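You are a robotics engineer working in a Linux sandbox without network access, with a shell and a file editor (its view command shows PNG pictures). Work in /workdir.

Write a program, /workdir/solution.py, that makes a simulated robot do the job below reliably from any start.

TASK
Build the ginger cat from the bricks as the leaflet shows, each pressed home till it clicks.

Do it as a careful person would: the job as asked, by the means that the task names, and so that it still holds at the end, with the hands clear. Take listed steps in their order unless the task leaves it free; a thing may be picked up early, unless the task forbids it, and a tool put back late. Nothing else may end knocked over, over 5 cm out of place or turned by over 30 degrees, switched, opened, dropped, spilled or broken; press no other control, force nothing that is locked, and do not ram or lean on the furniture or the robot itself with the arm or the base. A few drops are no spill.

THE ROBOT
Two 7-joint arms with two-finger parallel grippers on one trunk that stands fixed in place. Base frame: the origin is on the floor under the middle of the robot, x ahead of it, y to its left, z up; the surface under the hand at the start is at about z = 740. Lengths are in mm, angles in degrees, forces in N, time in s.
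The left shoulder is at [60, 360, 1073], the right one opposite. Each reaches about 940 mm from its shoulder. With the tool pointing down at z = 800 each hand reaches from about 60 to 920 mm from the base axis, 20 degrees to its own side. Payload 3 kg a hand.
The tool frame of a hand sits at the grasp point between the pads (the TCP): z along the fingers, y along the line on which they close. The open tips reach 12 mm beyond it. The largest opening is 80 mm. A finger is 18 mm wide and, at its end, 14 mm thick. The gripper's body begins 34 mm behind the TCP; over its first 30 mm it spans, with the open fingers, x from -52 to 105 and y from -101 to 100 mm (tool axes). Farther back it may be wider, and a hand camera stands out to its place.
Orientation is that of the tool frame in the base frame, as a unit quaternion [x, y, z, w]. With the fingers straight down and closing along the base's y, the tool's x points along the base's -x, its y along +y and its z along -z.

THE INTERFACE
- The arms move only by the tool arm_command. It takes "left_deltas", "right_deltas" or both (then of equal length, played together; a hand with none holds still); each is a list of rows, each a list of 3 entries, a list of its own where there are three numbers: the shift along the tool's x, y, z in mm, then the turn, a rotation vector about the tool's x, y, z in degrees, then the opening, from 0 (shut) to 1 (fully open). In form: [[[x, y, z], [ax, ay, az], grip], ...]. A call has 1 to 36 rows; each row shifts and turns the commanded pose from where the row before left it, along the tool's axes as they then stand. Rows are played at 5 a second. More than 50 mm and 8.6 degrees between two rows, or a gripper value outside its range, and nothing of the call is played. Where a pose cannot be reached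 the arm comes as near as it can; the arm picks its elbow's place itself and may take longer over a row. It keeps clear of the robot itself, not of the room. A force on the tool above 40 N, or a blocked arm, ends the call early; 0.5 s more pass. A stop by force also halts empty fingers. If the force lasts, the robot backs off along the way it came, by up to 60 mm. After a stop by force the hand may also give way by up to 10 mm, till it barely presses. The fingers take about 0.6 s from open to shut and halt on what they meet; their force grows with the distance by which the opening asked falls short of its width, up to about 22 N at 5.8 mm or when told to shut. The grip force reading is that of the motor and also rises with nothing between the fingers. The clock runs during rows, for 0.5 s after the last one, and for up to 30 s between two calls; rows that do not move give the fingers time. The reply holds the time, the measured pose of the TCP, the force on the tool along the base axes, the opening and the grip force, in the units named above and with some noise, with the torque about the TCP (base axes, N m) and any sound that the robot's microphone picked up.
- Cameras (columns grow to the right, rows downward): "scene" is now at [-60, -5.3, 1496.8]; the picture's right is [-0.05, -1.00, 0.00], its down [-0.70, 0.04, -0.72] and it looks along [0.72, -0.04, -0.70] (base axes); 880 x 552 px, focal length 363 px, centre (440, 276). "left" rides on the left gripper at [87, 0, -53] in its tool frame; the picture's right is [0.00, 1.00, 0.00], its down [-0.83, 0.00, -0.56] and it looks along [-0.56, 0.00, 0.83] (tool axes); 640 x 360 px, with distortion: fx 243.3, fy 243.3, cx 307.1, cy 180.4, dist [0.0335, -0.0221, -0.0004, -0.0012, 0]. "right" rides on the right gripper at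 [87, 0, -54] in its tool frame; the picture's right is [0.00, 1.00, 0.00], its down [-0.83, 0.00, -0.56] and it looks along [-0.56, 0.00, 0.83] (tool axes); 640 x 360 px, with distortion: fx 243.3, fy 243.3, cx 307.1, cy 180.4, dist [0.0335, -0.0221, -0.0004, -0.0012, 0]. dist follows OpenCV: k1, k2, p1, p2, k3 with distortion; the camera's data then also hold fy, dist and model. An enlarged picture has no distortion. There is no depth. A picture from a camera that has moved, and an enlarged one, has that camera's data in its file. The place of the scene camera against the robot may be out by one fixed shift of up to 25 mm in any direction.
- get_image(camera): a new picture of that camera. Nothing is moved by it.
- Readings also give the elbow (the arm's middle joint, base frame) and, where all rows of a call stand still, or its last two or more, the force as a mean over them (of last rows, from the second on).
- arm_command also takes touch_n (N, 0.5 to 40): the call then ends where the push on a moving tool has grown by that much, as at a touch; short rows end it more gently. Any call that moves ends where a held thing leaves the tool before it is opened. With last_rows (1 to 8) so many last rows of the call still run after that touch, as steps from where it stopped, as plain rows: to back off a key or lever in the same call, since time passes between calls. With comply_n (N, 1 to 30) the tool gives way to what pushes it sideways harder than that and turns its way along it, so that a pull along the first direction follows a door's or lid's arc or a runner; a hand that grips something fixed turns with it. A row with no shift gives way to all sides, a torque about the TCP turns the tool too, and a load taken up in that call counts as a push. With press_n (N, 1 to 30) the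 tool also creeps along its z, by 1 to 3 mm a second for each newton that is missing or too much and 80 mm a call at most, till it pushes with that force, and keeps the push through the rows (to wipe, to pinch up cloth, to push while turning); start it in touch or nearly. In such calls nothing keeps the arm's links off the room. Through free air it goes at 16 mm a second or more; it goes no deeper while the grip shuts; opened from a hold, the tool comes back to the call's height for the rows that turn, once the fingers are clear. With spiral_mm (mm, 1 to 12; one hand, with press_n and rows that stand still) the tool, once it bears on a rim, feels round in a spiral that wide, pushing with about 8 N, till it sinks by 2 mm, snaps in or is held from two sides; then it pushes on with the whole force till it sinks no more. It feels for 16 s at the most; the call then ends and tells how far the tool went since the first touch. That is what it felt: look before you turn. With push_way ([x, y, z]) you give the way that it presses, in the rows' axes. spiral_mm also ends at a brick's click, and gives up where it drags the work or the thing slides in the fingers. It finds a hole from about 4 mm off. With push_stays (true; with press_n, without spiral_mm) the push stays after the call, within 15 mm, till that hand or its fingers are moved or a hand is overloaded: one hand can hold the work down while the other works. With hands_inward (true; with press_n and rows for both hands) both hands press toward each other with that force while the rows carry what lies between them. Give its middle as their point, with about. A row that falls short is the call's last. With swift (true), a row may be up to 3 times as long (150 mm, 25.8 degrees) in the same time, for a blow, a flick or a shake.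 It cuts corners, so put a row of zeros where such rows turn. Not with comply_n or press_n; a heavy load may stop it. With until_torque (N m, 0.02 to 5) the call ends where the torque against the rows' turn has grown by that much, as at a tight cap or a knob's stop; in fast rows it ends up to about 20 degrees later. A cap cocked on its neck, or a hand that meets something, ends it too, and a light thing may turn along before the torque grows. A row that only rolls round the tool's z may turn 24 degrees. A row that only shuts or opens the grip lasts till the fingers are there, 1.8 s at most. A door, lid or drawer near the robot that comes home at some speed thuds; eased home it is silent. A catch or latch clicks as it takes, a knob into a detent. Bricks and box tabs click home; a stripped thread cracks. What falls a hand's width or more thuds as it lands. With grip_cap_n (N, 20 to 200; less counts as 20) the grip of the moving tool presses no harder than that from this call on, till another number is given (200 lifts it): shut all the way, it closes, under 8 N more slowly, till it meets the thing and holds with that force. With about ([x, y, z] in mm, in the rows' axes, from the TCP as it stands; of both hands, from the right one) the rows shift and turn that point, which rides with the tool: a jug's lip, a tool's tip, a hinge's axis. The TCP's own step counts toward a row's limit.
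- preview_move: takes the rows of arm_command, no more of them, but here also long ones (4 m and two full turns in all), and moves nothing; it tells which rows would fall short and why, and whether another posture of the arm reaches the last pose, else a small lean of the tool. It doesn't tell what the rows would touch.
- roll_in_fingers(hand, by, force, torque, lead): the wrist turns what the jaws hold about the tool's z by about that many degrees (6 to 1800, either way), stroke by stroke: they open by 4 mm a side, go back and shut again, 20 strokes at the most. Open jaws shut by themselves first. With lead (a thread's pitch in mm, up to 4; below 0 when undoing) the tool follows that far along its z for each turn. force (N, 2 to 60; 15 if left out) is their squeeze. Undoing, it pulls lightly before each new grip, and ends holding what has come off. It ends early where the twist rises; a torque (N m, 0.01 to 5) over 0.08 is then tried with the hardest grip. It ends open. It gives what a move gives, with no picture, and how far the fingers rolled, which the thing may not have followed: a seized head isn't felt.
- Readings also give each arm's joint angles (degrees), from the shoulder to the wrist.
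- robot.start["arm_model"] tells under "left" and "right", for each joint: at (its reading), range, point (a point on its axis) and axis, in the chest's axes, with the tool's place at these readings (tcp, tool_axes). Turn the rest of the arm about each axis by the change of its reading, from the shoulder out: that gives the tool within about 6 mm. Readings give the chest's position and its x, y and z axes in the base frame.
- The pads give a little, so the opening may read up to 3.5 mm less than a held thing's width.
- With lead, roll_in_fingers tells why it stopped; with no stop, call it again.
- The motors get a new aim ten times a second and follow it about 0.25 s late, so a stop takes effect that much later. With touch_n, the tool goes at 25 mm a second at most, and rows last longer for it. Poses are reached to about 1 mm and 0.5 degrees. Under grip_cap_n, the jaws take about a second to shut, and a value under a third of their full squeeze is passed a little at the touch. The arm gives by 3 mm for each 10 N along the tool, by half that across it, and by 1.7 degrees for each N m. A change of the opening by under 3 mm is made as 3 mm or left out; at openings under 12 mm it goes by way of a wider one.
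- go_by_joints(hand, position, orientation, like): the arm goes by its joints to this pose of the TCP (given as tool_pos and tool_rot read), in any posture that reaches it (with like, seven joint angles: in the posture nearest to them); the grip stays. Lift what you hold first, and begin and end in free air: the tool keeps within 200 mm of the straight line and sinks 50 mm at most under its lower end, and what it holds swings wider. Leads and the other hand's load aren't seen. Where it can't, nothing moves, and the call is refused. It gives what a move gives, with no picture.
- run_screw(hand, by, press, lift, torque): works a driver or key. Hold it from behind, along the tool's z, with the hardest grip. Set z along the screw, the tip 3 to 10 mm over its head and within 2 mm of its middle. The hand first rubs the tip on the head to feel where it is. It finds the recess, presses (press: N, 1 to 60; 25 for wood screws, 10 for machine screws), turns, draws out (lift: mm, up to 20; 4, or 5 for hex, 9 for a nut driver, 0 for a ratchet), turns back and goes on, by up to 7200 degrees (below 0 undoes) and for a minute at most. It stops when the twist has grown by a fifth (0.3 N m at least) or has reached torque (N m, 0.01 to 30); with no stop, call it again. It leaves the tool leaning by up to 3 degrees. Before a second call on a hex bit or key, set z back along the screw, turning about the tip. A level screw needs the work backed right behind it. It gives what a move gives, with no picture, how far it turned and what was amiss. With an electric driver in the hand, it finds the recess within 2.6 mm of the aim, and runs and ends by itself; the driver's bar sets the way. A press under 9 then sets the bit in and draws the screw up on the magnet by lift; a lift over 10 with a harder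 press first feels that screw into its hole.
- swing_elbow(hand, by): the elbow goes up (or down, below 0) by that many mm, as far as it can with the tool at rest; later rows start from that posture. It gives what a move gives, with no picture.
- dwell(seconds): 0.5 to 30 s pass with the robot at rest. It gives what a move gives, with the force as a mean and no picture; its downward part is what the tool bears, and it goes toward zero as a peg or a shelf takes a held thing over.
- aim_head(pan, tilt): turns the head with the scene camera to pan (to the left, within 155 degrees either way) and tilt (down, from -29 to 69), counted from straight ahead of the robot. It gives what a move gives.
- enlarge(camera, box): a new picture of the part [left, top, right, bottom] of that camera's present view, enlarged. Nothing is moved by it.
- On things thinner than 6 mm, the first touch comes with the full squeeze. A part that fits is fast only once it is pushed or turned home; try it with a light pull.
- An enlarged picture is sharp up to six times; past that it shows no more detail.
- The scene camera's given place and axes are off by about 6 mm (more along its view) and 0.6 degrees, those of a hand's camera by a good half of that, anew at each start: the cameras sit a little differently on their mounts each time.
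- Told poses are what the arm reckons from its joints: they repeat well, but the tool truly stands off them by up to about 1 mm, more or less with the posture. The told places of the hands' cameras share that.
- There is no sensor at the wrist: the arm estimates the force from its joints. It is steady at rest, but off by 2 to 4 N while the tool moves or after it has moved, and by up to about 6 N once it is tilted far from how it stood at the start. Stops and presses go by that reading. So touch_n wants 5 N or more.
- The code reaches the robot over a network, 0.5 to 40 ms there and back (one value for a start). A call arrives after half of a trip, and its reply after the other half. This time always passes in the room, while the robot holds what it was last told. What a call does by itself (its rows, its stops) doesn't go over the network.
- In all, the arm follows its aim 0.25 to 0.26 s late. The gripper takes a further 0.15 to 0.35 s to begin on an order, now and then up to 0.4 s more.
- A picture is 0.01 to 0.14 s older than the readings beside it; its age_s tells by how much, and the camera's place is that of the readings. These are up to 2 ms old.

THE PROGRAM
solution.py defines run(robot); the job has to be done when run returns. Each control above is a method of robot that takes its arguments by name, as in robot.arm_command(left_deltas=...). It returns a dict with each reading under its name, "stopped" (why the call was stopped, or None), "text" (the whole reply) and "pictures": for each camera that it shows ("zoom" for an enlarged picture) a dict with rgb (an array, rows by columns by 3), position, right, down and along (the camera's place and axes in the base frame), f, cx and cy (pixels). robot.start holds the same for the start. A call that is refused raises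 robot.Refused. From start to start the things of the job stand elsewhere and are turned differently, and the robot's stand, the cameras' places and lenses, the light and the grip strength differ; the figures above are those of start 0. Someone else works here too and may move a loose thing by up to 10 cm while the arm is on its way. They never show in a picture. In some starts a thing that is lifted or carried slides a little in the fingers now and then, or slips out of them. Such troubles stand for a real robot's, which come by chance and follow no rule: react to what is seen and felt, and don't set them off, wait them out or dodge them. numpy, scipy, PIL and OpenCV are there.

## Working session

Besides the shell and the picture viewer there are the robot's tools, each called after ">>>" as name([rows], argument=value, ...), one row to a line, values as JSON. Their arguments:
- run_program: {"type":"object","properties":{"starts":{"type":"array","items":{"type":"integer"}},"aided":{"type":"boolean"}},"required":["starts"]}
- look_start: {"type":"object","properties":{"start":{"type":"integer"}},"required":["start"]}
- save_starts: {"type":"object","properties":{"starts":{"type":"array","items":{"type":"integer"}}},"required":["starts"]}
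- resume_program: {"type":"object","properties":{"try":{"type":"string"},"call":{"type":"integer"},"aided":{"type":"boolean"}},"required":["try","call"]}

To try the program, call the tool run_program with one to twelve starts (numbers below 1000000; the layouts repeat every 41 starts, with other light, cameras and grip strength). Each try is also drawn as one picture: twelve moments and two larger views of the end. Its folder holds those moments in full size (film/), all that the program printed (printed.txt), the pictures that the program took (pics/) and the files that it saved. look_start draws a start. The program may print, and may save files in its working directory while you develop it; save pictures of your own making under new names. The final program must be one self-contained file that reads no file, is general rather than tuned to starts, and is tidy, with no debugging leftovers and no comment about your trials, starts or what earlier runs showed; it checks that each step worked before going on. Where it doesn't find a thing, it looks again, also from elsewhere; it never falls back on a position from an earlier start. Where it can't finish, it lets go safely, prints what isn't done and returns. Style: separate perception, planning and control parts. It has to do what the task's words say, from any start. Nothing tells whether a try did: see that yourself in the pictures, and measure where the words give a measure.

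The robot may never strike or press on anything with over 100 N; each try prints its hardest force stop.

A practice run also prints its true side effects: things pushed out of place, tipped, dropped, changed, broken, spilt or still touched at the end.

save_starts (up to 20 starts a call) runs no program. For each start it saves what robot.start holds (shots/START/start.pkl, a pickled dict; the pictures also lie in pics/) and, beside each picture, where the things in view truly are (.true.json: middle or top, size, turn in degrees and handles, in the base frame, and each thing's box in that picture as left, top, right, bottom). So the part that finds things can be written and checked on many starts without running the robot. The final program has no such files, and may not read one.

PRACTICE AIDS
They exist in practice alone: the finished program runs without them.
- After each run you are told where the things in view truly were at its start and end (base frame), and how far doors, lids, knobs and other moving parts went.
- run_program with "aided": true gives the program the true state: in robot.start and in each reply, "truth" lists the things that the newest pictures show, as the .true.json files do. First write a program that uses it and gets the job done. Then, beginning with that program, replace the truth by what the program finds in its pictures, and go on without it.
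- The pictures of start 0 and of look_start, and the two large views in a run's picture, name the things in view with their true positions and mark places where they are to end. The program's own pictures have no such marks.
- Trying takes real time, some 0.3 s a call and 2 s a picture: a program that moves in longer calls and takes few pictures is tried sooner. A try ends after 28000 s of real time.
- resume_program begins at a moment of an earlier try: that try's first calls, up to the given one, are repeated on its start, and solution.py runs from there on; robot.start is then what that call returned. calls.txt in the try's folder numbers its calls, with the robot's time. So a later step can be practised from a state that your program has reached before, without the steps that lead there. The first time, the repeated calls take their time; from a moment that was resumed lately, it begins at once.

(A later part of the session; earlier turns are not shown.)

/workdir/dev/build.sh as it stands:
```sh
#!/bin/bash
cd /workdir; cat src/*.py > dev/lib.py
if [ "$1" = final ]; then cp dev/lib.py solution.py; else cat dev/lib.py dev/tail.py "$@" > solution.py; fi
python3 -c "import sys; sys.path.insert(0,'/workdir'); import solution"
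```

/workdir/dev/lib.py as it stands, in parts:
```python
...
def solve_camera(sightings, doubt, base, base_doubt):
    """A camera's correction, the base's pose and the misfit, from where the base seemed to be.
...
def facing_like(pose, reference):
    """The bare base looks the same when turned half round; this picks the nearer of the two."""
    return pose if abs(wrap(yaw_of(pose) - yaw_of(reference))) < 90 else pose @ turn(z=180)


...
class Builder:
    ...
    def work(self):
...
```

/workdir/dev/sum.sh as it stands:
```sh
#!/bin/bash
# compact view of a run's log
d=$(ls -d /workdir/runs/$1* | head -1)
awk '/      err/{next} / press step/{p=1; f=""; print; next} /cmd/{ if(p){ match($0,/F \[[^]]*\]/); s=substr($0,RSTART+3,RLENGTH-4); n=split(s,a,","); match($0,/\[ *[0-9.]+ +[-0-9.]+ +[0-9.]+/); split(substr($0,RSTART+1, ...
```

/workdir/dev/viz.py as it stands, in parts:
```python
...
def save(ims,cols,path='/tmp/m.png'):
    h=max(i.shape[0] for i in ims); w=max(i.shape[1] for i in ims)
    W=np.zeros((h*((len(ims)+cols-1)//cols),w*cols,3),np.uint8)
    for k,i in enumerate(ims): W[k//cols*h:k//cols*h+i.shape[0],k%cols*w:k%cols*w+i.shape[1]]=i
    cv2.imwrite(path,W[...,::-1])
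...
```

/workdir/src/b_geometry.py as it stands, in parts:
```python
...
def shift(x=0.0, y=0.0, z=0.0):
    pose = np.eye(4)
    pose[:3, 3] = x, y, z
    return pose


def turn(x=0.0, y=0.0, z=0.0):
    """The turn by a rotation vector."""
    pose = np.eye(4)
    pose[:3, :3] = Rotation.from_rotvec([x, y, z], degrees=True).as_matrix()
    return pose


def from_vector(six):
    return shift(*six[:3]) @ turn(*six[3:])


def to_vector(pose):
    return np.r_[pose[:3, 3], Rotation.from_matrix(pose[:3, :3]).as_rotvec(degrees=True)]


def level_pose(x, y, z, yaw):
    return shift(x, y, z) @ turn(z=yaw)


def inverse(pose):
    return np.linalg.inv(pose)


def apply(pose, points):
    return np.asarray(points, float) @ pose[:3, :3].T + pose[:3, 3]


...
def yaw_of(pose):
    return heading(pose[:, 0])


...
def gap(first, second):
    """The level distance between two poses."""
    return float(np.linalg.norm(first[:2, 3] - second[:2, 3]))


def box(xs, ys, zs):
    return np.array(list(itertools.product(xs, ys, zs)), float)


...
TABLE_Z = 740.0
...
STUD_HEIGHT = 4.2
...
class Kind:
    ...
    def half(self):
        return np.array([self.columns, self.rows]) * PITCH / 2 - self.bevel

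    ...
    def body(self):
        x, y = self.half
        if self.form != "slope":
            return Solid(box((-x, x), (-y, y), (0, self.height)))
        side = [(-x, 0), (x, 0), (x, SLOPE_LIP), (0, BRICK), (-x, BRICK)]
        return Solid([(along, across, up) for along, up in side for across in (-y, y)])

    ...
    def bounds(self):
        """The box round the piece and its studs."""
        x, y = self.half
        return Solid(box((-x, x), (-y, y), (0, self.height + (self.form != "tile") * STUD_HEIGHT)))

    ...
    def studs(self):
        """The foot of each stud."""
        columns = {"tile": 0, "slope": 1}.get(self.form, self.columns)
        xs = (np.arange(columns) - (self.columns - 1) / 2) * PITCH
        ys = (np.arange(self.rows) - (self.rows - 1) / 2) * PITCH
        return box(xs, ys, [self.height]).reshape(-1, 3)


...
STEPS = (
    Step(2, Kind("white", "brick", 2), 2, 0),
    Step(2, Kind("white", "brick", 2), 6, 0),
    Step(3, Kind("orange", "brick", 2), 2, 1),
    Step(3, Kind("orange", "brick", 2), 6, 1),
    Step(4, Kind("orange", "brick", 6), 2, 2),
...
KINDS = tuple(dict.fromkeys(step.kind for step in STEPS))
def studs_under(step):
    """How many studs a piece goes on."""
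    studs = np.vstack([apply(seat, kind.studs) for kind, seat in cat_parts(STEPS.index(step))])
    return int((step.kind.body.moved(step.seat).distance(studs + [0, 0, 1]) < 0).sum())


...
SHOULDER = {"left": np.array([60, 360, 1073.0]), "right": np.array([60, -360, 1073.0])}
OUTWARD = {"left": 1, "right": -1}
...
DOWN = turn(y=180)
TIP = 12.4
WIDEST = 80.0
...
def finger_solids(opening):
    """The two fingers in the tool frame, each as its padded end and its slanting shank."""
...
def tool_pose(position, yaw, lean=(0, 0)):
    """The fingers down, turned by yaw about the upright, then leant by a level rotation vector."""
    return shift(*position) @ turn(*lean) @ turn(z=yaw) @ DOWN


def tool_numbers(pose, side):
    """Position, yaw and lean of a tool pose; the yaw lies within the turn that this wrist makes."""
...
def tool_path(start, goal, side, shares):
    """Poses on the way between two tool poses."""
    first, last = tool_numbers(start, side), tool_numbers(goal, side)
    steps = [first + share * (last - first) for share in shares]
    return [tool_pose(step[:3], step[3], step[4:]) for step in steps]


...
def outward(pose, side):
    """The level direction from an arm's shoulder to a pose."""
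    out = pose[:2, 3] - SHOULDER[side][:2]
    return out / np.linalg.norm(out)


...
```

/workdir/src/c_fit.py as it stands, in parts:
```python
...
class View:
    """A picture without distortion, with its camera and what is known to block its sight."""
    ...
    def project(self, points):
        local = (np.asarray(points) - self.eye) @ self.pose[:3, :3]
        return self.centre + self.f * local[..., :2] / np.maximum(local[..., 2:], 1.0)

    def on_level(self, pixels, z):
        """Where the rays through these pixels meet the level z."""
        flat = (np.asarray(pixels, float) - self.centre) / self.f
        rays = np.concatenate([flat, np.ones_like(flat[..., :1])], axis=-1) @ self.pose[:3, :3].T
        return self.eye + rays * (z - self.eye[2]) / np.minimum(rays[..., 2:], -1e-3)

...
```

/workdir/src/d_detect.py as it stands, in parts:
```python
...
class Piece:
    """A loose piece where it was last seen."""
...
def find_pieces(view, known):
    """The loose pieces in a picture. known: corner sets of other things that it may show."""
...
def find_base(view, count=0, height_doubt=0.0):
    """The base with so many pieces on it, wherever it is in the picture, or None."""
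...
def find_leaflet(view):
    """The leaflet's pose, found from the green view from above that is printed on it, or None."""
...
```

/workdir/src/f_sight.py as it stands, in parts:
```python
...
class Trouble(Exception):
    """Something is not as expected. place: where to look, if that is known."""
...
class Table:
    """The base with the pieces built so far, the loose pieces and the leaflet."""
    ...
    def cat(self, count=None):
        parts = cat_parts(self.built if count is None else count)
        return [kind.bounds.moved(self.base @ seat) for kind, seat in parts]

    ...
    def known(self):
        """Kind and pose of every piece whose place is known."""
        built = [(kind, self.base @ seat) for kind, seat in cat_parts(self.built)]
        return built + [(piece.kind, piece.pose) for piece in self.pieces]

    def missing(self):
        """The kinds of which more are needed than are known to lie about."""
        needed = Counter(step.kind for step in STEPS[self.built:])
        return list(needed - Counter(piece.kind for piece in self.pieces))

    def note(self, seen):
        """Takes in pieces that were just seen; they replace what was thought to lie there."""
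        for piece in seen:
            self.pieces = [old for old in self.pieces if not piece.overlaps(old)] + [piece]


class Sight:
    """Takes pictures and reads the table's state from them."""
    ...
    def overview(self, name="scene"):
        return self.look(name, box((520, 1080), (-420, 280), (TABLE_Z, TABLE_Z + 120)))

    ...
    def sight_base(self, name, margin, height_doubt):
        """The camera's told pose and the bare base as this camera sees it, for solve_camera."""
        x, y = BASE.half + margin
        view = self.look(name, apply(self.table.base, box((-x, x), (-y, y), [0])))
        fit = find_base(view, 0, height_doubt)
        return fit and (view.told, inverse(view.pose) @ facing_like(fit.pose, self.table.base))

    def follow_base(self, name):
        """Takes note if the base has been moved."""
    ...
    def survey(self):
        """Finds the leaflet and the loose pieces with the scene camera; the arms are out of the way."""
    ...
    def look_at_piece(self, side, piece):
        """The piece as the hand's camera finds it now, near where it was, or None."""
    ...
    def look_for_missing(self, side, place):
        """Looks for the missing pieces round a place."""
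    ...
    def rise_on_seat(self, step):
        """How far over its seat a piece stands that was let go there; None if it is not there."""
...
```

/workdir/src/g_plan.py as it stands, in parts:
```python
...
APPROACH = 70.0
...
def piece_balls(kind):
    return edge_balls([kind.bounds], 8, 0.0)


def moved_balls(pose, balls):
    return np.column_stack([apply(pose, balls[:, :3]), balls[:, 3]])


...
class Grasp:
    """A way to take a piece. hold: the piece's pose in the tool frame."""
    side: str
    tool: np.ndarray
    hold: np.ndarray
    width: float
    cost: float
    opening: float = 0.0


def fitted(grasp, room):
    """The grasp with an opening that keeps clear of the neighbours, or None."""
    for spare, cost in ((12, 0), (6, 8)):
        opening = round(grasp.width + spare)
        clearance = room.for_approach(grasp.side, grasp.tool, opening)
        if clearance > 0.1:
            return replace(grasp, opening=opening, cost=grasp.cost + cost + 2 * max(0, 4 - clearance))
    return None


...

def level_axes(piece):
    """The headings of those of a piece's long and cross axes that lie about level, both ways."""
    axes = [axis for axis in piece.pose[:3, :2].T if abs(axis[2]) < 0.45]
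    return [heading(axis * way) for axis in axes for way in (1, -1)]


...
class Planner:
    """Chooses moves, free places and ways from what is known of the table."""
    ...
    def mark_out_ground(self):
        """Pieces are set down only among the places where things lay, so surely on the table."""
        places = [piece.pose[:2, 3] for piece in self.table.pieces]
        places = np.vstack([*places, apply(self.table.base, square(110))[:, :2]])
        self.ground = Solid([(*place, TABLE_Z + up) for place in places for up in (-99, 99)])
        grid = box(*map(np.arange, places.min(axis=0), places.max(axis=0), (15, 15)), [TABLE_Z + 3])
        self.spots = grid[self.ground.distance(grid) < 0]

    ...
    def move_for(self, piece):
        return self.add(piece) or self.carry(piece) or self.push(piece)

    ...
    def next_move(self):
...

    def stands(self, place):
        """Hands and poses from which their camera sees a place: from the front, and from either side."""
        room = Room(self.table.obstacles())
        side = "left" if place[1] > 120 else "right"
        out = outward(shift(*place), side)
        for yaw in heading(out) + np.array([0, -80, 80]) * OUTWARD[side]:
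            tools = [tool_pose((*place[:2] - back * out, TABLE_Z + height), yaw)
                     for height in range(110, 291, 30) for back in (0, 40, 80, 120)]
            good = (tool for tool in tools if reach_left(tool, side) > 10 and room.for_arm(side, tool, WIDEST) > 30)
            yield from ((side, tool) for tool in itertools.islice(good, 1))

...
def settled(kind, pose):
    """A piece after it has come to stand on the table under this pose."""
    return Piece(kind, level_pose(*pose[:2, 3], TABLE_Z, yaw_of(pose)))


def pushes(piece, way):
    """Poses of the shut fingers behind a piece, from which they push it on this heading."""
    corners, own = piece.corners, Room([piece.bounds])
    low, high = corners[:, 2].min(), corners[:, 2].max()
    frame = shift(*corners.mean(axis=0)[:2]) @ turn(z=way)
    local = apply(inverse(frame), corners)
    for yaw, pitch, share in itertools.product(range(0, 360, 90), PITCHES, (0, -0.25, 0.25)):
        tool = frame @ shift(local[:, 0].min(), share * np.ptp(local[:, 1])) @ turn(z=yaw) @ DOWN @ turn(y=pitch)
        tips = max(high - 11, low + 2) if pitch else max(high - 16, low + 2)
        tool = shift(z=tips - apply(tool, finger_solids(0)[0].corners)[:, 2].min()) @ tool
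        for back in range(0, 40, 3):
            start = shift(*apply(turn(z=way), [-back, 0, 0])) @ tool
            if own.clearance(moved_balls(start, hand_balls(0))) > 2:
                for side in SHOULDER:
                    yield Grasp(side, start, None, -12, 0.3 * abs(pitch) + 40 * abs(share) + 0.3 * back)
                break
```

```bash
cd /workdir && python3 - <<'E'
def sub(path, old, new, count=1):
    s=open(path).read(); assert old in s, (path, old[:50]); open(path,'w').write(s.replace(old,new,count))
sub('src/g_plan.py','''    for spare, cost in ((12, 0), (6, 8)):
''','''    for spare, cost in ((12, 0), (6, 8)) if grasp.width else ((0, 0),):
''')
sub('src/g_plan.py','None, -12, 0.3','None, 0, 0.3')
sub('src/g_plan.py','''"""A way to take a piece. hold: the piece's pose in the tool frame."""''','''"""A way to take a piece, or with no width to push it. hold: the piece's pose in the tool frame."""''')
E
cat > src/h_control.py <<'E'


# ======================================================================================
# Control
# ======================================================================================

TOUCH = 9.0
HARDEST = 32.0
STIFFNESS = 1.75
OUTWARD_GIVE = 0.3
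RUB_DEPTH = 2.4


class Arm:
    """One arm: its readings, the pose that it was last told to take, and its moves."""

    def __init__(self, robot, side):
        self.robot, self.side = robot, side
        self.clicks = 0
        self.read(robot.start)
        self.aim = self.pose
        self.opening = min(self.gap, WIDEST)

    def read(self, reply):
        self.pose = shift(*reply[self.side + "_tool_pos"])
        self.pose[:3, :3] = Rotation.from_quat(reply[self.side + "_tool_rot"]).as_matrix()
        self.force = np.array(reply.get(self.side + "_mean force", reply[self.side + "_force"]))
        self.gap = reply[self.side + "_opening"]
        self.stopped = reply.get("stopped")
        self.clicks += "click" in str(reply.get("heard"))

    def play(self, poses, **options):
        """Plays a row for each pose. False if the arm was stopped or fell short on the way."""
        for first in range(0, len(poses), 36):
            rows, aim = [], self.aim
            for pose in poses[first:first + 36]:
                change = to_vector(inverse(aim) @ pose).round(1)
                rows.append([change[:3].tolist(), change[3:].tolist(), round(self.opening / WIDEST, 2)])
                aim = aim @ from_vector(change)
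            self.read(self.robot.arm_command(**{self.side + "_deltas": rows}, **options))
            error, load = to_vector(inverse(aim) @ self.pose), np.linalg.norm(self.force)
            if np.linalg.norm(error[:3]) > 5 + load or np.linalg.norm(error[3:]) > 3 + load / 5:
                self.stopped = self.stopped or "it fell short"
            self.aim = self.pose if self.stopped else aim
            if self.stopped:
                return False
        return True

    def glide(self, goals, stride=40.0, **options):
        """Goes through these poses, each leg begun and ended gently. False if the arm was stopped."""
        poses, start = [], self.aim
        for goal in goals:
            change = tool_numbers(goal, self.side) - tool_numbers(start, self.side)
            count = max(np.linalg.norm(change[:3]) / stride, (abs(change[3]) + np.linalg.norm(change[4:])) / 8)
            if count > 1e-3:
                speeds = np.ones(int(np.ceil(count)) + 1)
                speeds[[0, -1]] = 0.5
                poses += tool_path(start, goal, self.side, np.cumsum(speeds) / speeds.sum())
            start = goal
        far = np.linalg.norm(start[:3, 3] - self.aim[:3, 3]) > 20
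        arrived = self.play(poses + [start], **options)
        if arrived and far and not options:
            # The robot's own aim drifts from the sum of the rows; the measured pose shows by how much.
            self.aim = self.aim @ from_vector(0.35 * to_vector(inverse(self.aim) @ self.pose))
        return arrived

    def move(self, goals, stride=40.0):
        if not self.glide(goals, stride):
            raise Trouble("the {} arm was stopped: {}".format(self.side, self.stopped))

    def grip(self, opening):
        self.opening = opening
        self.play([self.aim] * 3)

    def pressing(self, pose, depth):
        """The aim that presses straight down at a pose, though the arm gives outward under the load."""
        return shift(*-OUTWARD_GIVE * depth * outward(pose, self.side), -depth) @ pose

    def rub(self, touch, radius):
        """Bears lightly on what it touches at this pose and circles, so that a brick drops over the studs."""
        radii = np.r_[np.linspace(0, radius, 17), np.linspace(radius, 0, 7), 0]
        angles = np.arange(len(radii)) * np.pi / 4
        centre = self.pressing(touch, RUB_DEPTH)
        down = tool_path(self.aim, shift(z=1) @ touch, self.side, (0.5, 1)) + [self.pressing(touch, 1)]
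        circles = [shift(r * np.cos(angle), r * np.sin(angle)) @ centre for r, angle in zip(radii, angles)]
        if not self.play(down + circles):
            raise Trouble("the piece could not be laid on the studs: {}".format(self.stopped))

    def press(self, force):
        """Presses down with this force, and harder while the work sinks, till a click. Gives how far it sank."""
        clicks, height, sunk = self.clicks, self.pose[2, 3], 0.0
        for _ in range(14):
            if self.clicks > clicks or sunk > 8 or self.force[2] > (HARDEST if sunk > 0.8 else force):
                break
            more = max((force - self.force[2]) / STIFFNESS, 0) + 2
            depths = *np.linspace(0, more, int(more / 1.5) + 2)[1:], more, more
            if not self.play([self.pressing(self.aim, depth) for depth in depths]):
                return np.inf
            sunk = height - self.pose[2, 3]
        self.glide([shift(z=-0.3) @ self.pose], stride=6)
        return sunk
E
cat > src/i_job.py <<'E'


# ======================================================================================
# The job
# ======================================================================================

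PATIENCE = 20
FORCE_PER_STUD = 2.4
BEFORE_SEAT = 70.0


class Builder:
    """Carries out the leaflet's steps, and checks each of them."""

    def __init__(self, robot):
        self.errors = Trouble, robot.Refused
        self.table = Table()
        self.arms = {side: Arm(robot, side) for side in SHOULDER}
        self.sight = Sight(robot, self.arms, self.table)
        self.planner = Planner(self.table)
        self.carrying = None
        self.doubts = []

    # ---- moving about

    def travel(self, side, goal):
        arm, start, load = self.arms[side], self.arms[side].aim, None
        if self.carrying and self.carrying.grasp.side == side:
            start = shift(z=20) @ start
            load = moved_balls(self.carrying.grasp.hold, piece_balls(self.carrying.piece.kind))
        way = [goal]
        if self.table.base is not None:
            way = self.planner.way(side, start, goal, round(max(arm.opening, arm.gap)), load)
        arm.move([start] + way, stride=40 if load is None else 30)

    def park(self, *sides):
        for side in sides:
            rest = tool_pose((470, 520 * OUTWARD[side], TABLE_Z + 260), 0)
            if gap(self.arms[side].aim, rest) > 5:
                self.travel(side, rest)

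    def use(self, side):
        """An arm, with the other one out of its way."""
        self.park("left" if side == "right" else "right")
        return self.arms[side]

    # ---- getting one's bearings

    def find_work(self):
        """Finds the base and the leaflet roughly: with the scene camera, or else with a hand's."""
        base = leaflet = None
        self.park(*self.arms)
        for name in ("scene", "right", "left"):
            if name in self.arms:
                self.use(name)
                self.travel(name, tool_pose((520, 100 * OUTWARD[name], TABLE_Z + 260), 0) @ turn(y=-15))
            view = self.sight.overview(name)
            fit = find_base(view, 0, 30) if base is None else None
            if fit:
                base = level_pose(*view.on_level(view.project(fit.pose[:3, 3]), TABLE_Z), yaw_of(fit.pose))
            leaflet = leaflet or find_leaflet(view)
            if base is not None and leaflet:
                self.table.base, self.table.leaflet = facing_like(base, turn(z=-90)), shift(x=-25) @ leaflet.pose
                return
        raise Trouble("the base or the leaflet is not in sight")

    def calibrate_hand(self, side, stands, base_doubt):
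        """Finds a hand camera's true place by looking at the bare base from several stands."""
        self.use(side)
        sightings = []
        for offset, yaw, pitch in stands:
            self.travel(side, tool_pose(self.table.base[:3, 3] + offset, yaw) @ turn(y=pitch))
            sighting = self.sight.sight_base(side, 12 if sightings else 40, 10)
            if sighting:
                sightings.append(sighting)
                correction, base, misfit = solve_camera(sightings, (3.5, 0.4), self.table.base, base_doubt)
                if side == "right":
                    self.table.base, self.sight.corrections[side] = base, correction
        if len(sightings) < 3 or misfit > 0.8:
            raise Trouble("the base was not seen alike from all stands")
        self.sight.corrections[side] = correction

    def get_bearings(self):
        table, sight = self.table, self.sight
        self.find_work()
        self.calibrate_hand("right", [((-60, 0, 130), 0, 0), ((-50, 0, 115), 0, 25), ((-50, 0, 115), -50, 0),
                                      ((-40, -20, 115), 90, 20), ((-50, -20, 115), 150, 0)], 50)
        self.calibrate_hand("left", [((-110, 110, 130), yaw, 0) for yaw in (0, -50, -110)], 1.5)
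        self.park("left")
        sighting = sight.sight_base("scene", 60, 30)
        if not sighting:
            raise Trouble("the scene camera does not see the base")
        sight.corrections["scene"] = solve_camera([sighting], (15, 0.6), table.base, 0.1)[0]
        sight.survey()
        self.planner.mark_out_ground()
        self.search()

    # ---- finding pieces

    def seek(self, place):
        """Looks round a place with a hand's camera, from up to three sides, till no piece is missing."""
        place = np.r_[place[:2], TABLE_Z]
        for side, stand in self.planner.stands(place):
            self.use(side).opening = WIDEST
            self.travel(side, stand)
            self.sight.look_for_missing(side, place)
            if not self.table.missing():
                break

    def search(self):
        """Goes over the table with the hands' cameras while pieces are missing."""
        for place in self.planner.search_places():
            if self.table.missing():
                self.seek(place)

    def come_over(self, piece, grasp):
        """Brings the hand over a piece, and gives the piece as it lies now."""
        self.use(grasp.side).opening = max(grasp.opening, 28)
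        self.travel(grasp.side, grasp.tool @ shift(z=-APPROACH))
        seen = self.sight.look_at_piece(grasp.side, piece)
        if seen is None:
            raise Trouble("the {} is no longer there".format(piece.kind), piece.pose[:3, 3])
        return seen

    # ---- taking, carrying and pushing

    def back_out(self, arm, opening):
        arm.grip(opening)
        self.carrying = None
        arm.move([arm.aim @ shift(z=-APPROACH)], stride=20)

    def give_up_grasp(self, move, reason):
        self.planner.failed.append(move.grasp.tool)
        self.back_out(self.arms[move.grasp.side], move.grasp.opening)
        self.table.pieces.remove(move.piece)
        raise Trouble("{} the {}".format(reason, move.piece.kind), move.piece.pose[:3, 3])

    def reach(self, move):
        """Brings the fingers down to a piece, ready to stop at a touch."""
        grasp, arm = move.grasp, self.use(move.grasp.side)
        arm.opening = grasp.opening
        self.travel(grasp.side, grasp.tool @ shift(z=-36))
        if not arm.glide([grasp.tool], stride=5, touch_n=TOUCH):
            self.give_up_grasp(move, "the fingers met something by")
        return arm

    def take(self, move):
        arm = self.reach(move)
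        arm.grip(0)
        if np.abs(2 * move.piece.kind.half - 0.5 - arm.gap).min() > 3:
            self.give_up_grasp(move, "the fingers missed")
        self.table.pieces.remove(move.piece)
        self.carrying = move

    def set_down(self, move):
        arm, kind, goal = self.arms[move.grasp.side], move.piece.kind, move.end @ move.grasp.hold
        self.travel(arm.side, shift(z=32) @ move.end)
        arm.glide([move.end], stride=5, touch_n=TOUCH - 3)
        self.back_out(arm, move.grasp.opening)
        if move.piece.standing:
            self.table.note([settled(kind, goal)])
        else:
            self.seek(goal[:3, 3])

    def carry(self, move):
        self.take(move)
        self.set_down(move)

    def push(self, move):
        arm = self.reach(move)
        travel = move.end[:3, 3] - move.grasp.tool[:3, 3]
        self.table.pieces.remove(move.piece)
        arm.glide([move.end], stride=5, touch_n=TOUCH)
        clear = shift(*-4 * travel / np.linalg.norm(travel)) @ arm.aim
        arm.move([clear, clear @ shift(z=-APPROACH)], stride=20)
        if not move.piece.standing:
            self.sight.follow_base(arm.side)
        self.seek(move.piece.pose[:3, 3] + travel)

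    # ---- building

    def over_seat(self, step, hold, rise, aside=0.0, before=0.0):
        """The tool's pose with the piece over its seat: aside from its neighbour, before it toward the robot."""
        return self.table.base @ shift(-aside * step.beside, -before, rise) @ step.seat @ inverse(hold)

    def look_at_seat(self, step, hold):
        """The measured hold, if the fingers can still set the piece on its seat."""
        hold = self.sight.look_at_seat(step, hold)
        if abs(2 * step.kind.half[1] - 0.5 - self.arms["right"].gap) > 3 or not fingers_have_room(step, hold):
            raise Trouble("the {} has slid too far in the fingers".format(step.kind))
        return hold

    def come_to_seat(self, step, hold):
        rise = max(12, 40 - step.seat[2, 3])
        self.travel("right", self.over_seat(step, hold, rise, 3, BEFORE_SEAT))
        hold = self.look_at_seat(step, hold)
        goals = [self.over_seat(step, hold, rise, 3, before) for before in (BEFORE_SEAT, 0)]
        self.arms["right"].move(goals[1:] + [self.over_seat(step, hold, 12, 3)] * (rise > 12), stride=14)
        return self.look_at_seat(step, hold)

    def seat(self, step, hold):
        """Works the held piece on to its studs. True if it clicked, False if it only went part of the way."""
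        arm, clicks = self.arms["right"], self.arms["right"].clicks
        for attempt in range(4):
            arm.rub(self.over_seat(step, hold, STUD_HEIGHT), 1.7 + 0.5 * attempt)
            sunk = arm.press(FORCE_PER_STUD * studs_under(step) + 5 + min(2 * attempt, 4))
            if arm.clicks > clicks or sunk > 1.5:
                return arm.clicks > clicks
            arm.move([self.over_seat(step, hold, 12, 2)], stride=4)
            hold = self.look_at_seat(step, hold)
        raise Trouble("the {} does not go on its studs".format(step.kind))

    def press_on_top(self, step):
        """Presses a piece that stands on its seat with the shut fingers. True if it clicked."""
        arm, clicks = self.arms["right"], self.arms["right"].clicks
        top = self.table.base @ step.seat @ fingertips_on(step)
        arm.opening = 0
        arm.move([shift(z=up) @ top for up in (30, 6)], stride=10)
        arm.press(HARDEST - 3)
        arm.opening = 44
        arm.move([shift(z=30) @ top], stride=10)
        return arm.clicks > clicks

    def check_home(self, step, clicked):
        """Looks at a piece that was let go on its seat, and presses it again if it is not home."""
        rise = self.sight.rise_on_seat(step)
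        if rise is None and not clicked:
            raise Trouble("the {} is not on its seat".format(step.kind), (self.table.base @ step.seat)[:3, 3])
        if not clicked or rise is not None and rise > 1.8:
            if not (self.press_on_top(step) or clicked):
                self.doubts.append("the {} of step {} was not heard to click".format(step.kind, step.number))

    def add(self, move):
        step, arm = STEPS[self.table.built], self.arms["right"]
        self.take(move)
        clicked = self.seat(step, self.come_to_seat(step, move.grasp.hold))
        arm.grip(move.grasp.width + 12)
        self.carrying = None
        arm.glide([shift(z=45) @ arm.aim], stride=15)
        self.check_home(step, clicked)
        self.table.built += 1

    def advance(self):
        """Makes one move, after a close look at the piece that it is about."""
        planned = self.planner.next_move()
        move = self.planner.move_for(self.come_over(planned.piece, planned.grasp))
        if move:
            {"add": self.add, "carry": self.carry, "push": self.push}[move.action](move)

    # ---- troubles

    def empty_hand(self):
        """Sets down a piece that is still held. Gives the place where it was lost, if it was."""
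        move, arm = self.carrying, self.arms[self.carrying.grasp.side]
        arm.grip(0)
        piece = Piece(move.piece.kind, arm.pose @ move.grasp.hold)
        if arm.gap > 5:
            near = self.planner.set_down(piece, [replace(move.grasp, tool=arm.pose)])
            self.set_down(near or replace(move, piece=piece, end=move.grasp.tool))
            return None
        self.back_out(arm, move.grasp.opening)
        return piece.pose[:3, 3]

    def recover(self, place):
        """Empties the hand, and brings what is known of the table up to date."""
        if self.carrying:
            place = self.empty_hand()
        if place is not None:
            self.seek(place)
        if place is None or self.table.missing():
            self.park(*self.arms)
            self.sight.follow_base("scene")
            self.sight.survey()
            self.search()

    def build(self):
        """Goes on while there is progress. Gives the last trouble, if the cat was not finished."""
        trouble, pending, idle = None, False, 0
        while self.table.built < len(STEPS) and idle < PATIENCE:
            built = self.table.built
            try:
                if self.planner.ground is None:
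                    idle += PATIENCE // 4
                    self.get_bearings()
                    idle = 0
                elif pending:
                    self.recover(getattr(trouble, "place", None))
                else:
                    self.advance()
                pending = False
            except self.errors as error:
                trouble, pending = error, True
            idle = 0 if self.table.built > built else idle + 1
        return trouble

    def finish(self):
        """Lets go of what is held, and takes both hands away from the work."""
        for _ in range(3):
            try:
                if self.carrying:
                    self.empty_hand()
                self.park(*self.arms)
                return
            except self.errors:
                continue


def run(robot):
    builder = Builder(robot)
    trouble = builder.build()
    builder.finish()
    left = STEPS[builder.table.built:]
    for doubt in builder.doubts:
        print("Not sure:", doubt)
    if left:
        print("Not done: {} pieces, from the {} of step {} on; {}.".format(len(left), left[0].kind, left[0].number, trouble))
    else:
        print("The cat is built.")
E
python3 - <<'E'
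def sub(path, old, new, count=1):
    s=open(path).read(); assert old in s, (path, old[:50]); open(path,'w').write(s.replace(old,new,count))
sub('/workdir/src/g_plan.py','''def level_axes(piece):''','''def fingers_have_room(step, hold):
    """Whether the fingers stay off the neighbour and off what lies under a piece that they hold so."""
    corners = apply(turn(z=step.yaw) @ inverse(hold), finger_solids(0)[0].corners)
    floor = -0.6 if step.bricks_below else STUD_HEIGHT
    return corners[:, 2].min() > floor and (corners[:, 0] * step.beside).max() < step.kind.half[0] + 0.5


def fingertips_on(step):
    """The tool's pose, in a piece's frame, with the shut fingers on the part of its top that bears on studs."""
    along = step.kind.studs[0, 0] if step.kind.form == "slope" else step.grip_at
    return shift(along, 0, step.kind.bounds.corners[:, 2].max() + TIP) @ turn(z=180 - step.yaw) @ DOWN


def level_axes(piece):''')
sub('/workdir/src/g_plan.py','''    def stands(self, place):''','''    def search_places(self):
        """Places from round which all of the ground can be seen, those near the cat first."""
        low, high = self.spots.min(axis=0)[:2] + 60, self.spots.max(axis=0)[:2] - 60
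        places = box(*map(np.linspace, low, high, np.ceil((high - low) / 220).astype(int) + 1), [TABLE_Z])
        return sorted(places, key=lambda place: gap(shift(*place), self.table.base))

    def stands(self, place):''')
sub('/workdir/src/i_job.py','''        goals = [self.over_seat(step, hold, rise, 3, before) for before in (BEFORE_SEAT, 0)]
        self.arms["right"].move(goals[1:] + [self.over_seat(step, hold, 12, 3)] * (rise > 12), stride=14)
''','''        self.arms["right"].move([self.over_seat(step, hold, up, 3) for up in (rise, 12)], stride=14)
''')
E
dev/build.sh final; dev/sum.sh 016 | grep -A1 "press step" | grep -v "^--" | paste - - | cut -c1-200 | sed -E 's/\[[^]]*\] [0-9.]+\t/ /'
```

```text
[42] press step0 white 2x2 brick   forces 12@764.8* 3@764.8
[60] press step1 white 2x2 brick   forces 17@768.8 5@768.9 1@774.6
[66] press step1 white 2x2 brick   forces 17@768.7 3@768.8 -1@774.2
[72] press step1 white 2x2 brick   forces 22@768.8 2@768.6 -2@774.2
[78] press step1 white 2x2 brick   forces 18@764.4* 3@764.6
[96] press step2 orange 2x2 brick   forces 18@788.6 5@788.6 0@794.9
[102] press step2 orange 2x2 brick   forces 15@784.6* 1@784.6
[150] press step3 orange 2x2 brick   forces 10@783.9* 0@784.
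[168] press step4 orange 2x6 brick   forces 20@809.6* 3@809.5
[186] press step5 white 2x2 brick   forces 12@822.8* 2@822.9
[204] press step6 brown 2x2 brick   forces 12@822.8* 2@822.8
[222] press step7 orange 2x3 brick   forces 13@822.4* 1@822.6
[240] press step8 red 2x2 plate   forces 12@836.1* 1@836.1
[258] press step9 orange 2x2 tile   forces 12@836.2* 2@836.2
[290] press step10 white 2x4 brick   forces 12@847.9* 0@848.1
[308] press step11 brown 1x2 brick   forces 8@841.* 1@841.2
[340] press step12 orange 2x2 brick   forces 18@870.6 5@870.7 -0@876.
[346] press step12 orange 2x2 brick   forces 13@866.4* 2@866.5
[364] press step13 orange 1x2 brick   forces 11@864.1 4@864.2 -0@870.2
[370] press step13 orange 1x2 brick   forces 10@860.2* 1@860.2
```

```bash
cd /workdir && grep -v "      err" runs/016_start41/log.txt | sed -E 's/ +/ /g' | grep -B1 -A2 "press step" | grep -v "^--" | sed -E 's/.*cmd r [0-9]+ t[0-9]+ \[ ?[-0-9.]+ [-0-9.]+ ([0-9.]+).*F \[[^,]*,[^,]*, ([-0-9.]+)\].*o ([0-9.]+) ([0-9.]+)(.*)/\1 F\2 \5/; s/.*press (step[0-9]+).*/\1/' | paste - - - -
```

```text
767.9 F2.3  	step0	764.8 F12.12  click	764.8 F3.1  
769.1 F6.8  	step1	768.8 F17.26  	768.9 F5.4  
769. F4.5  	step1	768.7 F17.28  	768.8 F3.0  
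768.7 F3.4  	step1	768.8 F22.24  	768.6 F2.3  
767.6 F2.2  	step1	764.4 F18.36  click	764.6 F3.1  
788.7 F5.1  	step2	788.6 F18.18  	788.6 F4.6  
787.8 F3.2  	step2	784.6 F14.56  click	784.6 F1.0  
786.9 F4.1  	step3	783.9 F10.39  click	784. F0.1  
812.8 F3.1  	step4	809.6 F20.27  click	809.5 F2.6  
825.6 F4.4  	step5	822.8 F12.01  click	822.9 F2.2  
825.7 F3.3  	step6	822.8 F11.63  click	822.8 F2.3  
825.5 F1.2  	step7	822.4 F13.38  click	822.6 F1.3  
839.2 F4.3  	step8	836.1 F11.58  click	836.1 F1.1  
839.4 F3.2  	step9	836.2 F12.38  click	836.2 F2.5  
851. F3.1  	step10	847.9 F11.91  click	848.1 F0.5  
843.8 F3.2  	step11	841. F8.19  click	841.2 F0.7  
870.8 F4.9  	step12	870.6 F17.69  	870.7 F4.7  
869.4 F4.2  	step12	866.4 F13.21  click	866.5 F2.0  
864.3 F5.5  	step13	864.1 F11.0  	864.2 F3.8  
862.9 F3.0  	step13	860.2 F9.6  click	860.2 F1.1  
```

```bash
cd /workdir && sed -i 's/sunk > 0.8 else/sunk > 0.9 else/' src/h_control.py && sed -i 's/or sunk > 1.5:/or sunk > 0.9:/' src/i_job.py && dev/build.sh final && cd dev && python3 - <<'E'
import pickle
d=pickle.load(open('../data/a0.pkl','rb')); print(type(d), d.keys() if hasattr(d,'keys') else len(d))
E
grep -A3 "survey" ../runs/017_start6/log.txt | head -8 | cut -c1-200; grep camera ../runs/017_start6/log.txt | tail -1; ls ../data; grep -c . ../runs/006_start1/log.txt; cat t12.py | head -30
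```

```text
<class 'dict'> dict_keys(['start', 'data'])
[29] survey 20 leaflet [ 950.42 -148.82  740.     -0.84   -0.     -0.  ] 
    <orange 2x4 plate [916.07 254.87 740.    66.63   0.    -0.  ] 0.76>
    <white 1x2 brick [755.83 304.8  740.    23.08   0.    -0.  ] 0.72>
    <orange 1x2 brick [640.66  13.25 740.     9.06   0.    -0.  ] 0.75>
--
[29] CHECKPOINT surveyed
[29] take <orange 1x2 brick [640.66  13.25 740.     9.06   0.    -0.  ] 0.75> <grasp right [640.79  12.4  755.53  99.06  14.81   2.36] open 28 cost 9.1>
[30]    cmd r 24 t70 [642.1    1.7  793.1   98.84  14.57   2.35] F [-3.2, -0.3, 1.0] o 27.5 0.1   
[22]   camera 1 [ -5.3  -10.23 -12.8    0.1    0.39  -0.12] [ 695.27 -127.27  740.   -105.38    0.      0.  ] 0.04
a0.pkl
a1.pkl
a10.pkl
a2.pkl
a3.pkl
a4.pkl
a5.pkl
a7.pkl
cal.pkl
grip.pkl
from viz import *
R=views('010'); print(list(R))
K=STEPS[0].kind; hold=hold_for(K,2,0)[0]; ims=[]
for n in (36,52):
    n=min(R,key=lambda m:abs(m-n)); r=R[n]; v=getview(r)
    h=Sight.read_hold(None,v,K,hold); items=[(piece_model(K),v.tool@h.pose)]
    im=draw(v,items,2)
    if n>40:
        v.blockers=v.blockers+[K.bounds.moved(v.tool@h.pose)]
        c=EdgeFitter(v,cat_model(0),r['base']).search((5,5,0,0,0,2)).refine((9,9,1,.3,.3,9)).result()
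        im=np.maximum(im,draw(v,[(cat_model(0),c.pose)],2))
    wire(im,v,v.blockers[:4]); ims.append(im)
save(ims,1)grep: ../runs/006_start1/log.txt: No such file or directory
```

```bash
cd /workdir/dev && python3 - <<'E'
import pickle
d=pickle.load(open('../data/a0.pkl','rb'))['data']
print(type(d), len(d))
for x in (d.items() if hasattr(d,'items') else d): print(x[0] if isinstance(x,tuple) else x.keys(), type(x[1]) if isinstance(x,tuple) else '')
E
grep -l "a{" t*.py; grep -l "load(" t*.py; cat t8.py | head -40
```

```text
<class 'list'> 18
dict_keys(['tag', 'cam', 'box', 'pic', 'read', 'truth']) 
dict_keys(['tag', 'cam', 'box', 'pic', 'read', 'truth']) 
dict_keys(['tag', 'cam', 'box', 'pic', 'read', 'truth']) 
dict_keys(['tag', 'cam', 'box', 'pic', 'read', 'truth']) 
dict_keys(['tag', 'cam', 'box', 'pic', 'read', 'truth']) 
dict_keys(['tag', 'cam', 'box', 'pic', 'read', 'truth']) 
dict_keys(['tag', 'cam', 'box', 'pic', 'read', 'truth']) 
dict_keys(['tag', 'cam', 'box', 'pic', 'read', 'truth']) 
dict_keys(['tag', 'cam', 'box', 'pic', 'read', 'truth']) 
dict_keys(['tag', 'cam', 'box', 'pic', 'read', 'truth']) 
dict_keys(['tag', 'cam', 'box', 'pic', 'read', 'truth']) 
dict_keys(['tag', 'cam', 'box', 'pic', 'read', 'truth']) 
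dict_keys(['tag', 'cam', 'box', 'pic', 'read', 'truth']) 
dict_keys(['tag', 'cam', 'box', 'pic', 'read', 'truth']) 
dict_keys(['tag', 'cam', 'box', 'pic', 'read', 'truth']) 
dict_keys(['tag', 'cam', 'box', 'pic', 'read', 'truth']) 
dict_keys(['tag', 'cam', 'box', 'pic', 'read', 'truth']) 
dict_keys(['tag', 'cam', 'box', 'pic', 'read', 'truth']) 
t1.py
t11.py
t2.py
t3.py
t4.py
t5.py
t6.py
t7.py
t1.py
t10.py
t11.py
t16.py
t17.py
t2.py
t3.py
t4.py
t5.py
t6.py
t7.py
t8.py
t9.py
tail.py
from viz import *
cal=pickle.load(open('../data/cal.pkl','rb'))
D=load('a4'); d=D['data'][0]; v=View(d['pic'],cal[4,'scene']); C=Colours(v)
for y in range(430,530,6): print(y,v.rgb[y,430],C.tones[y,430],C.masks['white'][y,430])
```

```bash
cd /workdir/dev && cat > mklay.py <<'E'
from viz import *
import re
cal=pickle.load(open('../data/cal.pkl','rb'))
L={}
names={str(k):i for i,k in enumerate(KINDS)}
for s in (0,1,2,3,4,5,7,10):
    D=load(f'a{s}')['data']; sc=[d for d in D if d['cam']=='scene']
    t=Table(); 
    v=View(sc[0]['pic'],cal[s,'scene']); 
    best=None
    for d in sc:
        v=View(d['pic'],cal[s,'scene']); b=find_base(v)
        if b and (best is None or b.support>best.support): best=b
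        if t.leaflet is None:
            l=find_leaflet(v); t.leaflet=l.pose if l else None
    t.base=facing_like(best.pose,turn(z=-90))
    for d in sc:
        v=View(d['pic'],cal[s,'scene']); t.note(find_pieces(v,[x.corners for x in t.cat()+t.stand()]))
    print(s,[d['tag'] for d in sc],len(t.pieces),t.missing(),t.leaflet is not None)
    L[s]=dict(base=t.base,leaflet=t.leaflet,pieces=[(KINDS.index(p.kind),p.pose) for p in t.pieces])
num=lambda s:[float(x) for x in s.split()]
for f in sorted(glob.glob('../runs/*/log.txt')):
    s=int(f.split('start')[1].split('/')[0])%41; txt=open(f).read()
    m=re.search(r'survey (\d+) leaflet \[([^\]]*)\] *\n((?:    <.*\n)+)',txt); b=re.findall(r'camera 1 \[[^\]]*\] \[([^\]]*)\]',txt)
    if not m or not b or s in L and len(L[s]['pieces'])==20: continue
    P=lambda v: level_pose(*v[:2],740,v[3])
    L[s]=dict(base=P(num(b[-1])),leaflet=P(num(m[2])),pieces=[(names[n],P(num(v))) for n,v in re.findall(r'<(.*) \[([^\]]*)\]',m[3])])
    print(s,f,len(L[s]['pieces']))
pickle.dump(L,open('../data/layouts.pkl','wb'))
E
time python3 mklay.py
cat > sim.py <<'E'
from viz import *
import sys,time
L=pickle.load(open('../data/layouts.pkl','rb'))
def table_of(d):
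    t=Table(); t.base=d['base']; t.leaflet=d['leaflet']; t.pieces=[Piece(KINDS[k],p) for k,p in d['pieces']]; return t
def simulate(t,verbose=True):
    P=Planner(t); P.mark_out_ground(); out=[]; total=0; worst=0
    for _ in range(60):
        if t.built==20: break
        t0=time.time()
        try: m=P.next_move()
        except Trouble as e: out.append('FAIL %s'%e); break
        dt=time.time()-t0; total+=dt; worst=max(worst,dt)
        t.pieces.remove(m.piece)
        pitch=round(np.degrees(np.arcsin(m.grasp.tool[2,0])))
        if m.action=='add': t.built+=1
        else:
            new=settled(m.piece.kind,m.end@m.grasp.hold) if m.action=='carry' else Piece(m.piece.kind,shift(*(m.end-m.grasp.tool)[:3,3])@m.piece.pose)
            t.pieces.append(new)
            out.append('%d:%s%s(%s %s %d %.0fmm)'%(t.built,m.action,'' if m.piece.kind==STEPS[t.built].kind else '*',m.piece.kind,m.grasp.side[0],pitch,gap(new.pose,m.piece.pose)))
    return t.built,total,worst,out
if __name__=='__main__':
    for s in map(int,sys.argv[1:]) if sys.argv[1:] else sorted(L):
        b,total,worst,out=simulate(table_of(L[s])); print(s,b,'%.1fs %.1fs'%(total,worst),len(out),' '.join(out),flush=True)
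E
time python3 sim.py
```

```text
0 ['scene', 'scene', 'scene', 'leaf'] 20 [] True
1 ['scene', 'scene', 'scene', 'leaf'] 20 [] True
2 ['scene', 'scene', 'scene', 'leaf'] 14 [Kind(colour='orange', form='brick', columns=2, rows=2, bevel=0.25), Kind(colour='white', form='brick', columns=4, rows=2, bevel=0.25), Kind(colour='white', form='brick', columns=1, rows=2, bevel=0.25), Kind(colour='orange', form='plate', columns=4, rows=2, bevel=0.25), Kind(colour='orange', form='slope', columns=2, rows=2, bevel=0.25)] True
3 ['scene', 'scene', 'scene', 'leaf'] 19 [Kind(colour='white', form='brick', columns=2, rows=2, bevel=0.25)] True
4 ['scene', 'scene', 'scene', 'leaf'] 20 [] True
5 ['scene', 'scene', 'scene', 'leaf'] 20 [] True
7 ['scene', 'scene', 'scene', 'leaf'] 17 [Kind(colour='orange', form='brick', columns=2, rows=2, bevel=0.25), Kind(colour='green', form='brick', columns=1, rows=2, bevel=0.25)] True
10 ['scene', 'scene', 'scene', 'leaf'] 19 [Kind(colour='orange', form='slope', columns=2, rows=2, bevel=0.25)] True
11 ../runs/017_start11/log.txt 20
13 ../runs/017_start13/log.txt 20
14 ../runs/017_start14/log.txt 20
15 ../runs/017_start15/log.txt 20
6 ../runs/017_start6/log.txt 20
8 ../runs/017_start8/log.txt 20
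9 ../runs/017_start9/log.txt 20
0 20 1.0s 0.1s 7 3:carry(orange 2x2 brick l -15 201mm) 10:carry(white 2x4 brick l 0 185mm) 12:carry(orange 2x2 brick l 0 118mm) 16:carry(white 1x2 brick l 0 56mm) 17:carry(orange 2x4 plate l 0 163mm) 18:carry(orange 2x2 slope r -26 90mm) 19:carry(orange 2x2 slope l 0 204mm)
1 20 2.8s 0.9s 11 0:carry*(orange 2x2 brick l 0 201mm) 0:push*(orange 2x2 brick l 25 30mm) 4:push(orange 2x6 brick r 33 30mm) 4:carry(orange 2x6 brick r 15 61mm) 6:carry(brown 2x2 brick r -15 82mm) 10:carry(white 2x4 brick l 0 114mm) 12:carry(orange 2x2 brick l 25 156mm) 16:carry(white 1x2 brick l 0 133mm) 17:carry(orange 2x4 plate l 33 268mm) 18:carry(orange 2x2 slope l 0 172mm) 19:carry(orange 2x2 slope r 15 60mm)
2 3 0.1s 0.0s 1 FAIL no orange 2x2 brick is in sight
3 5 0.6s 0.4s 3 3:carry(orange 2x2 brick l 0 175mm) 4:push(orange 2x6 brick r 25 30mm) FAIL no white 2x2 brick is in sight
4 20 1.6s 0.7s 9 0:carry*(orange 2x3 brick r -15 167mm) 3:carry(orange 2x2 brick l 0 44mm) 4:push(orange 2x6 brick r 25 60mm) 4:carry(orange 2x6 brick r 0 304mm) 10:carry(white 2x4 brick l 0 147mm) 12:carry(orange 2x2 brick l -15 97mm) 16:carry(white 1x2 brick l 0 100mm) 17:carry(orange 2x4 plate l 0 169mm) 19:carry(orange 2x2 slope l 0 176mm)
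5 20 2.4s 1.2s 9 3:carry(orange 2x2 brick l 0 89mm) 4:carry*(brown 2x2 brick r 0 47mm) 4:push(orange 2x6 brick r 33 70mm) 10:carry(white 2x4 brick l -15 147mm) 12:carry(orange 2x2 brick l 0 150mm) 16:carry(white 1x2 brick l 0 150mm) 17:carry(orange 2x4 plate l -15 258mm) 18:carry(orange 2x2 slope r 0 10mm) 19:carry(orange 2x2 slope l 0 126mm)
6 20 1.1s 0.1s 7 4:carry(orange 2x6 brick r -15 27mm) 5:carry(white 2x2 brick r 15 47mm) 7:carry(orange 2x3 brick r 25 110mm) 10:carry(white 2x4 brick l 0 164mm) 12:carry(orange 2x2 brick l 0 151mm) 16:carry(white 1x2 brick l 0 208mm) 17:carry(orange 2x4 plate l 25 285mm)
7 3 0.2s 0.1s 1 FAIL no orange 2x2 brick is in sight
8 12 0.7s 0.1s 5 3:carry(orange 2x2 brick l -15 218mm) 4:carry(orange 2x6 brick r -15 123mm) 6:carry(brown 2x2 brick r -15 48mm) 10:carry(white 2x4 brick l 0 235mm) FAIL there is no way to take the orange 2x2 brick
9 20 2.0s 0.8s 9 0:carry*(brown 2x2 brick r 25 96mm) 3:carry(orange 2x2 brick l 0 232mm) 4:push(orange 2x6 brick r 25 40mm) 10:carry(white 2x4 brick l 0 203mm) 11:carry(brown 1x2 brick r 0 10mm) 12:carry(orange 2x2 brick l 15 207mm) 16:carry(white 1x2 brick l 0 42mm) 17:carry(orange 2x4 plate l -15 225mm) 19:carry(orange 2x2 slope l 0 189mm)
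10 19 1.3s 0.4s 11 3:carry(orange 2x2 brick l 0 170mm) 4:push(orange 2x6 brick r 15 30mm) 4:carry(orange 2x6 brick r 0 241mm) 7:carry(orange 2x3 brick l 33 296mm) 10:carry(white 2x4 brick l 0 107mm) 11:carry(brown 1x2 brick r 0 4mm) 12:carry(orange 2x2 brick l -15 129mm) 16:carry(white 1x2 brick l 0 94mm) 17:carry(orange 2x4 plate l 25 235mm) 18:carry(orange 2x2 slope l 0 248mm) FAIL no orange 2x2 slope is in sight
11 20 1.3s 0.4s 10 3:carry(orange 2x2 brick l 0 64mm) 4:push(orange 2x6 brick r 33 40mm) 4:carry(orange 2x6 brick r -15 274mm) 7:carry(orange 2x3 brick l -15 144mm) 10:carry(white 2x4 brick l 0 206mm) 12:carry(orange 2x2 brick l 40 274mm) 13:carry(orange 1x2 brick l 0 59mm) 17:carry(orange 2x4 plate l 0 193mm) 18:carry(orange 2x2 slope r 25 94mm) 19:carry(orange 2x2 slope l 0 134mm)
13 20 0.9s 0.1s 7 3:carry(orange 2x2 brick l 0 62mm) 10:carry(white 2x4 brick l -15 154mm) 12:carry(orange 2x2 brick l 0 167mm) 15:carry(green 1x2 brick l 0 118mm) 16:carry(white 1x2 brick l 0 141mm) 17:carry(orange 2x4 plate l 0 178mm) 19:carry(orange 2x2 slope l 0 87mm)
14 20 2.0s 0.8s 9 3:carry(orange 2x2 brick l -15 54mm) 4:carry*(white 2x2 brick r 0 96mm) 4:push(orange 2x6 brick r -15 30mm) 10:carry(white 2x4 brick l -15 235mm) 12:carry(orange 2x2 brick l 0 88mm) 15:carry(green 1x2 brick l 0 51mm) 16:carry(white 1x2 brick l 0 69mm) 17:carry(orange 2x4 plate l 0 214mm) 19:carry(orange 2x2 slope l 0 136mm)
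15 20 0.7s 0.1s 6 0:carry*(orange 2x2 brick l 25 257mm) 10:carry(white 2x4 brick l 0 135mm) 12:carry(orange 2x2 brick l 0 86mm) 16:carry(white 1x2 brick l 0 110mm) 17:carry(orange 2x4 plate l 0 227mm) 19:carry(orange 2x2 slope l -15 170mm)
real	1m4.530s
user	1m50.846s
sys	0m0.415s

real	0m19.764s
user	0m19.675s
sys	0m0.094s
```

```bash
cd /workdir/dev && cat > top.py <<'E'
from sim import *
COL={'white':(235,235,235),'orange':(240,130,20),'green':(20,140,40),'red':(200,20,20),'brown':(90,50,20)}
def top(t,label='',extra=()):
    S=0.8; im=np.full((int(640*S),int(1150*S),3),170,np.uint8)
    px=lambda p: np.round(np.c_[(520-p[:,1])*S,(1160-p[:,0])*S]).astype(np.int32)
    def poly(c,col,fill=True):
        h=cv2.convexHull(px(c)); (cv2.fillConvexPoly(im,h,col) if fill else cv2.polylines(im,[h],True,col,1))
    poly(t.stand()[0].corners,(90,90,200))
    for k,p in t.known(): poly(apply(p,k.body.corners),COL[k.colour])
    for p in t.pieces:
        u=px(p.pose[None,:3,3])[0]; cv2.putText(im,'%d,%d'%tuple(p.pose[:2,3]),(u[0]-25,u[1]+24),0,0.35,(0,0,0),1,cv2.LINE_AA)
    for s in SHOULDER.values(): cv2.circle(im,tuple(px(s[None])[0]),int(795*S),(0,0,255),1)
    for c in extra: poly(c,(255,0,255),False)
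    cv2.putText(im,label,(5,20),0,0.7,(0,0,0),2); return im
if __name__=='__main__': save([top(table_of(L[int(s)]),s) for s in sys.argv[1:]],2)
E
python3 top.py 8 1 4 9
```

```text
(no output)
```

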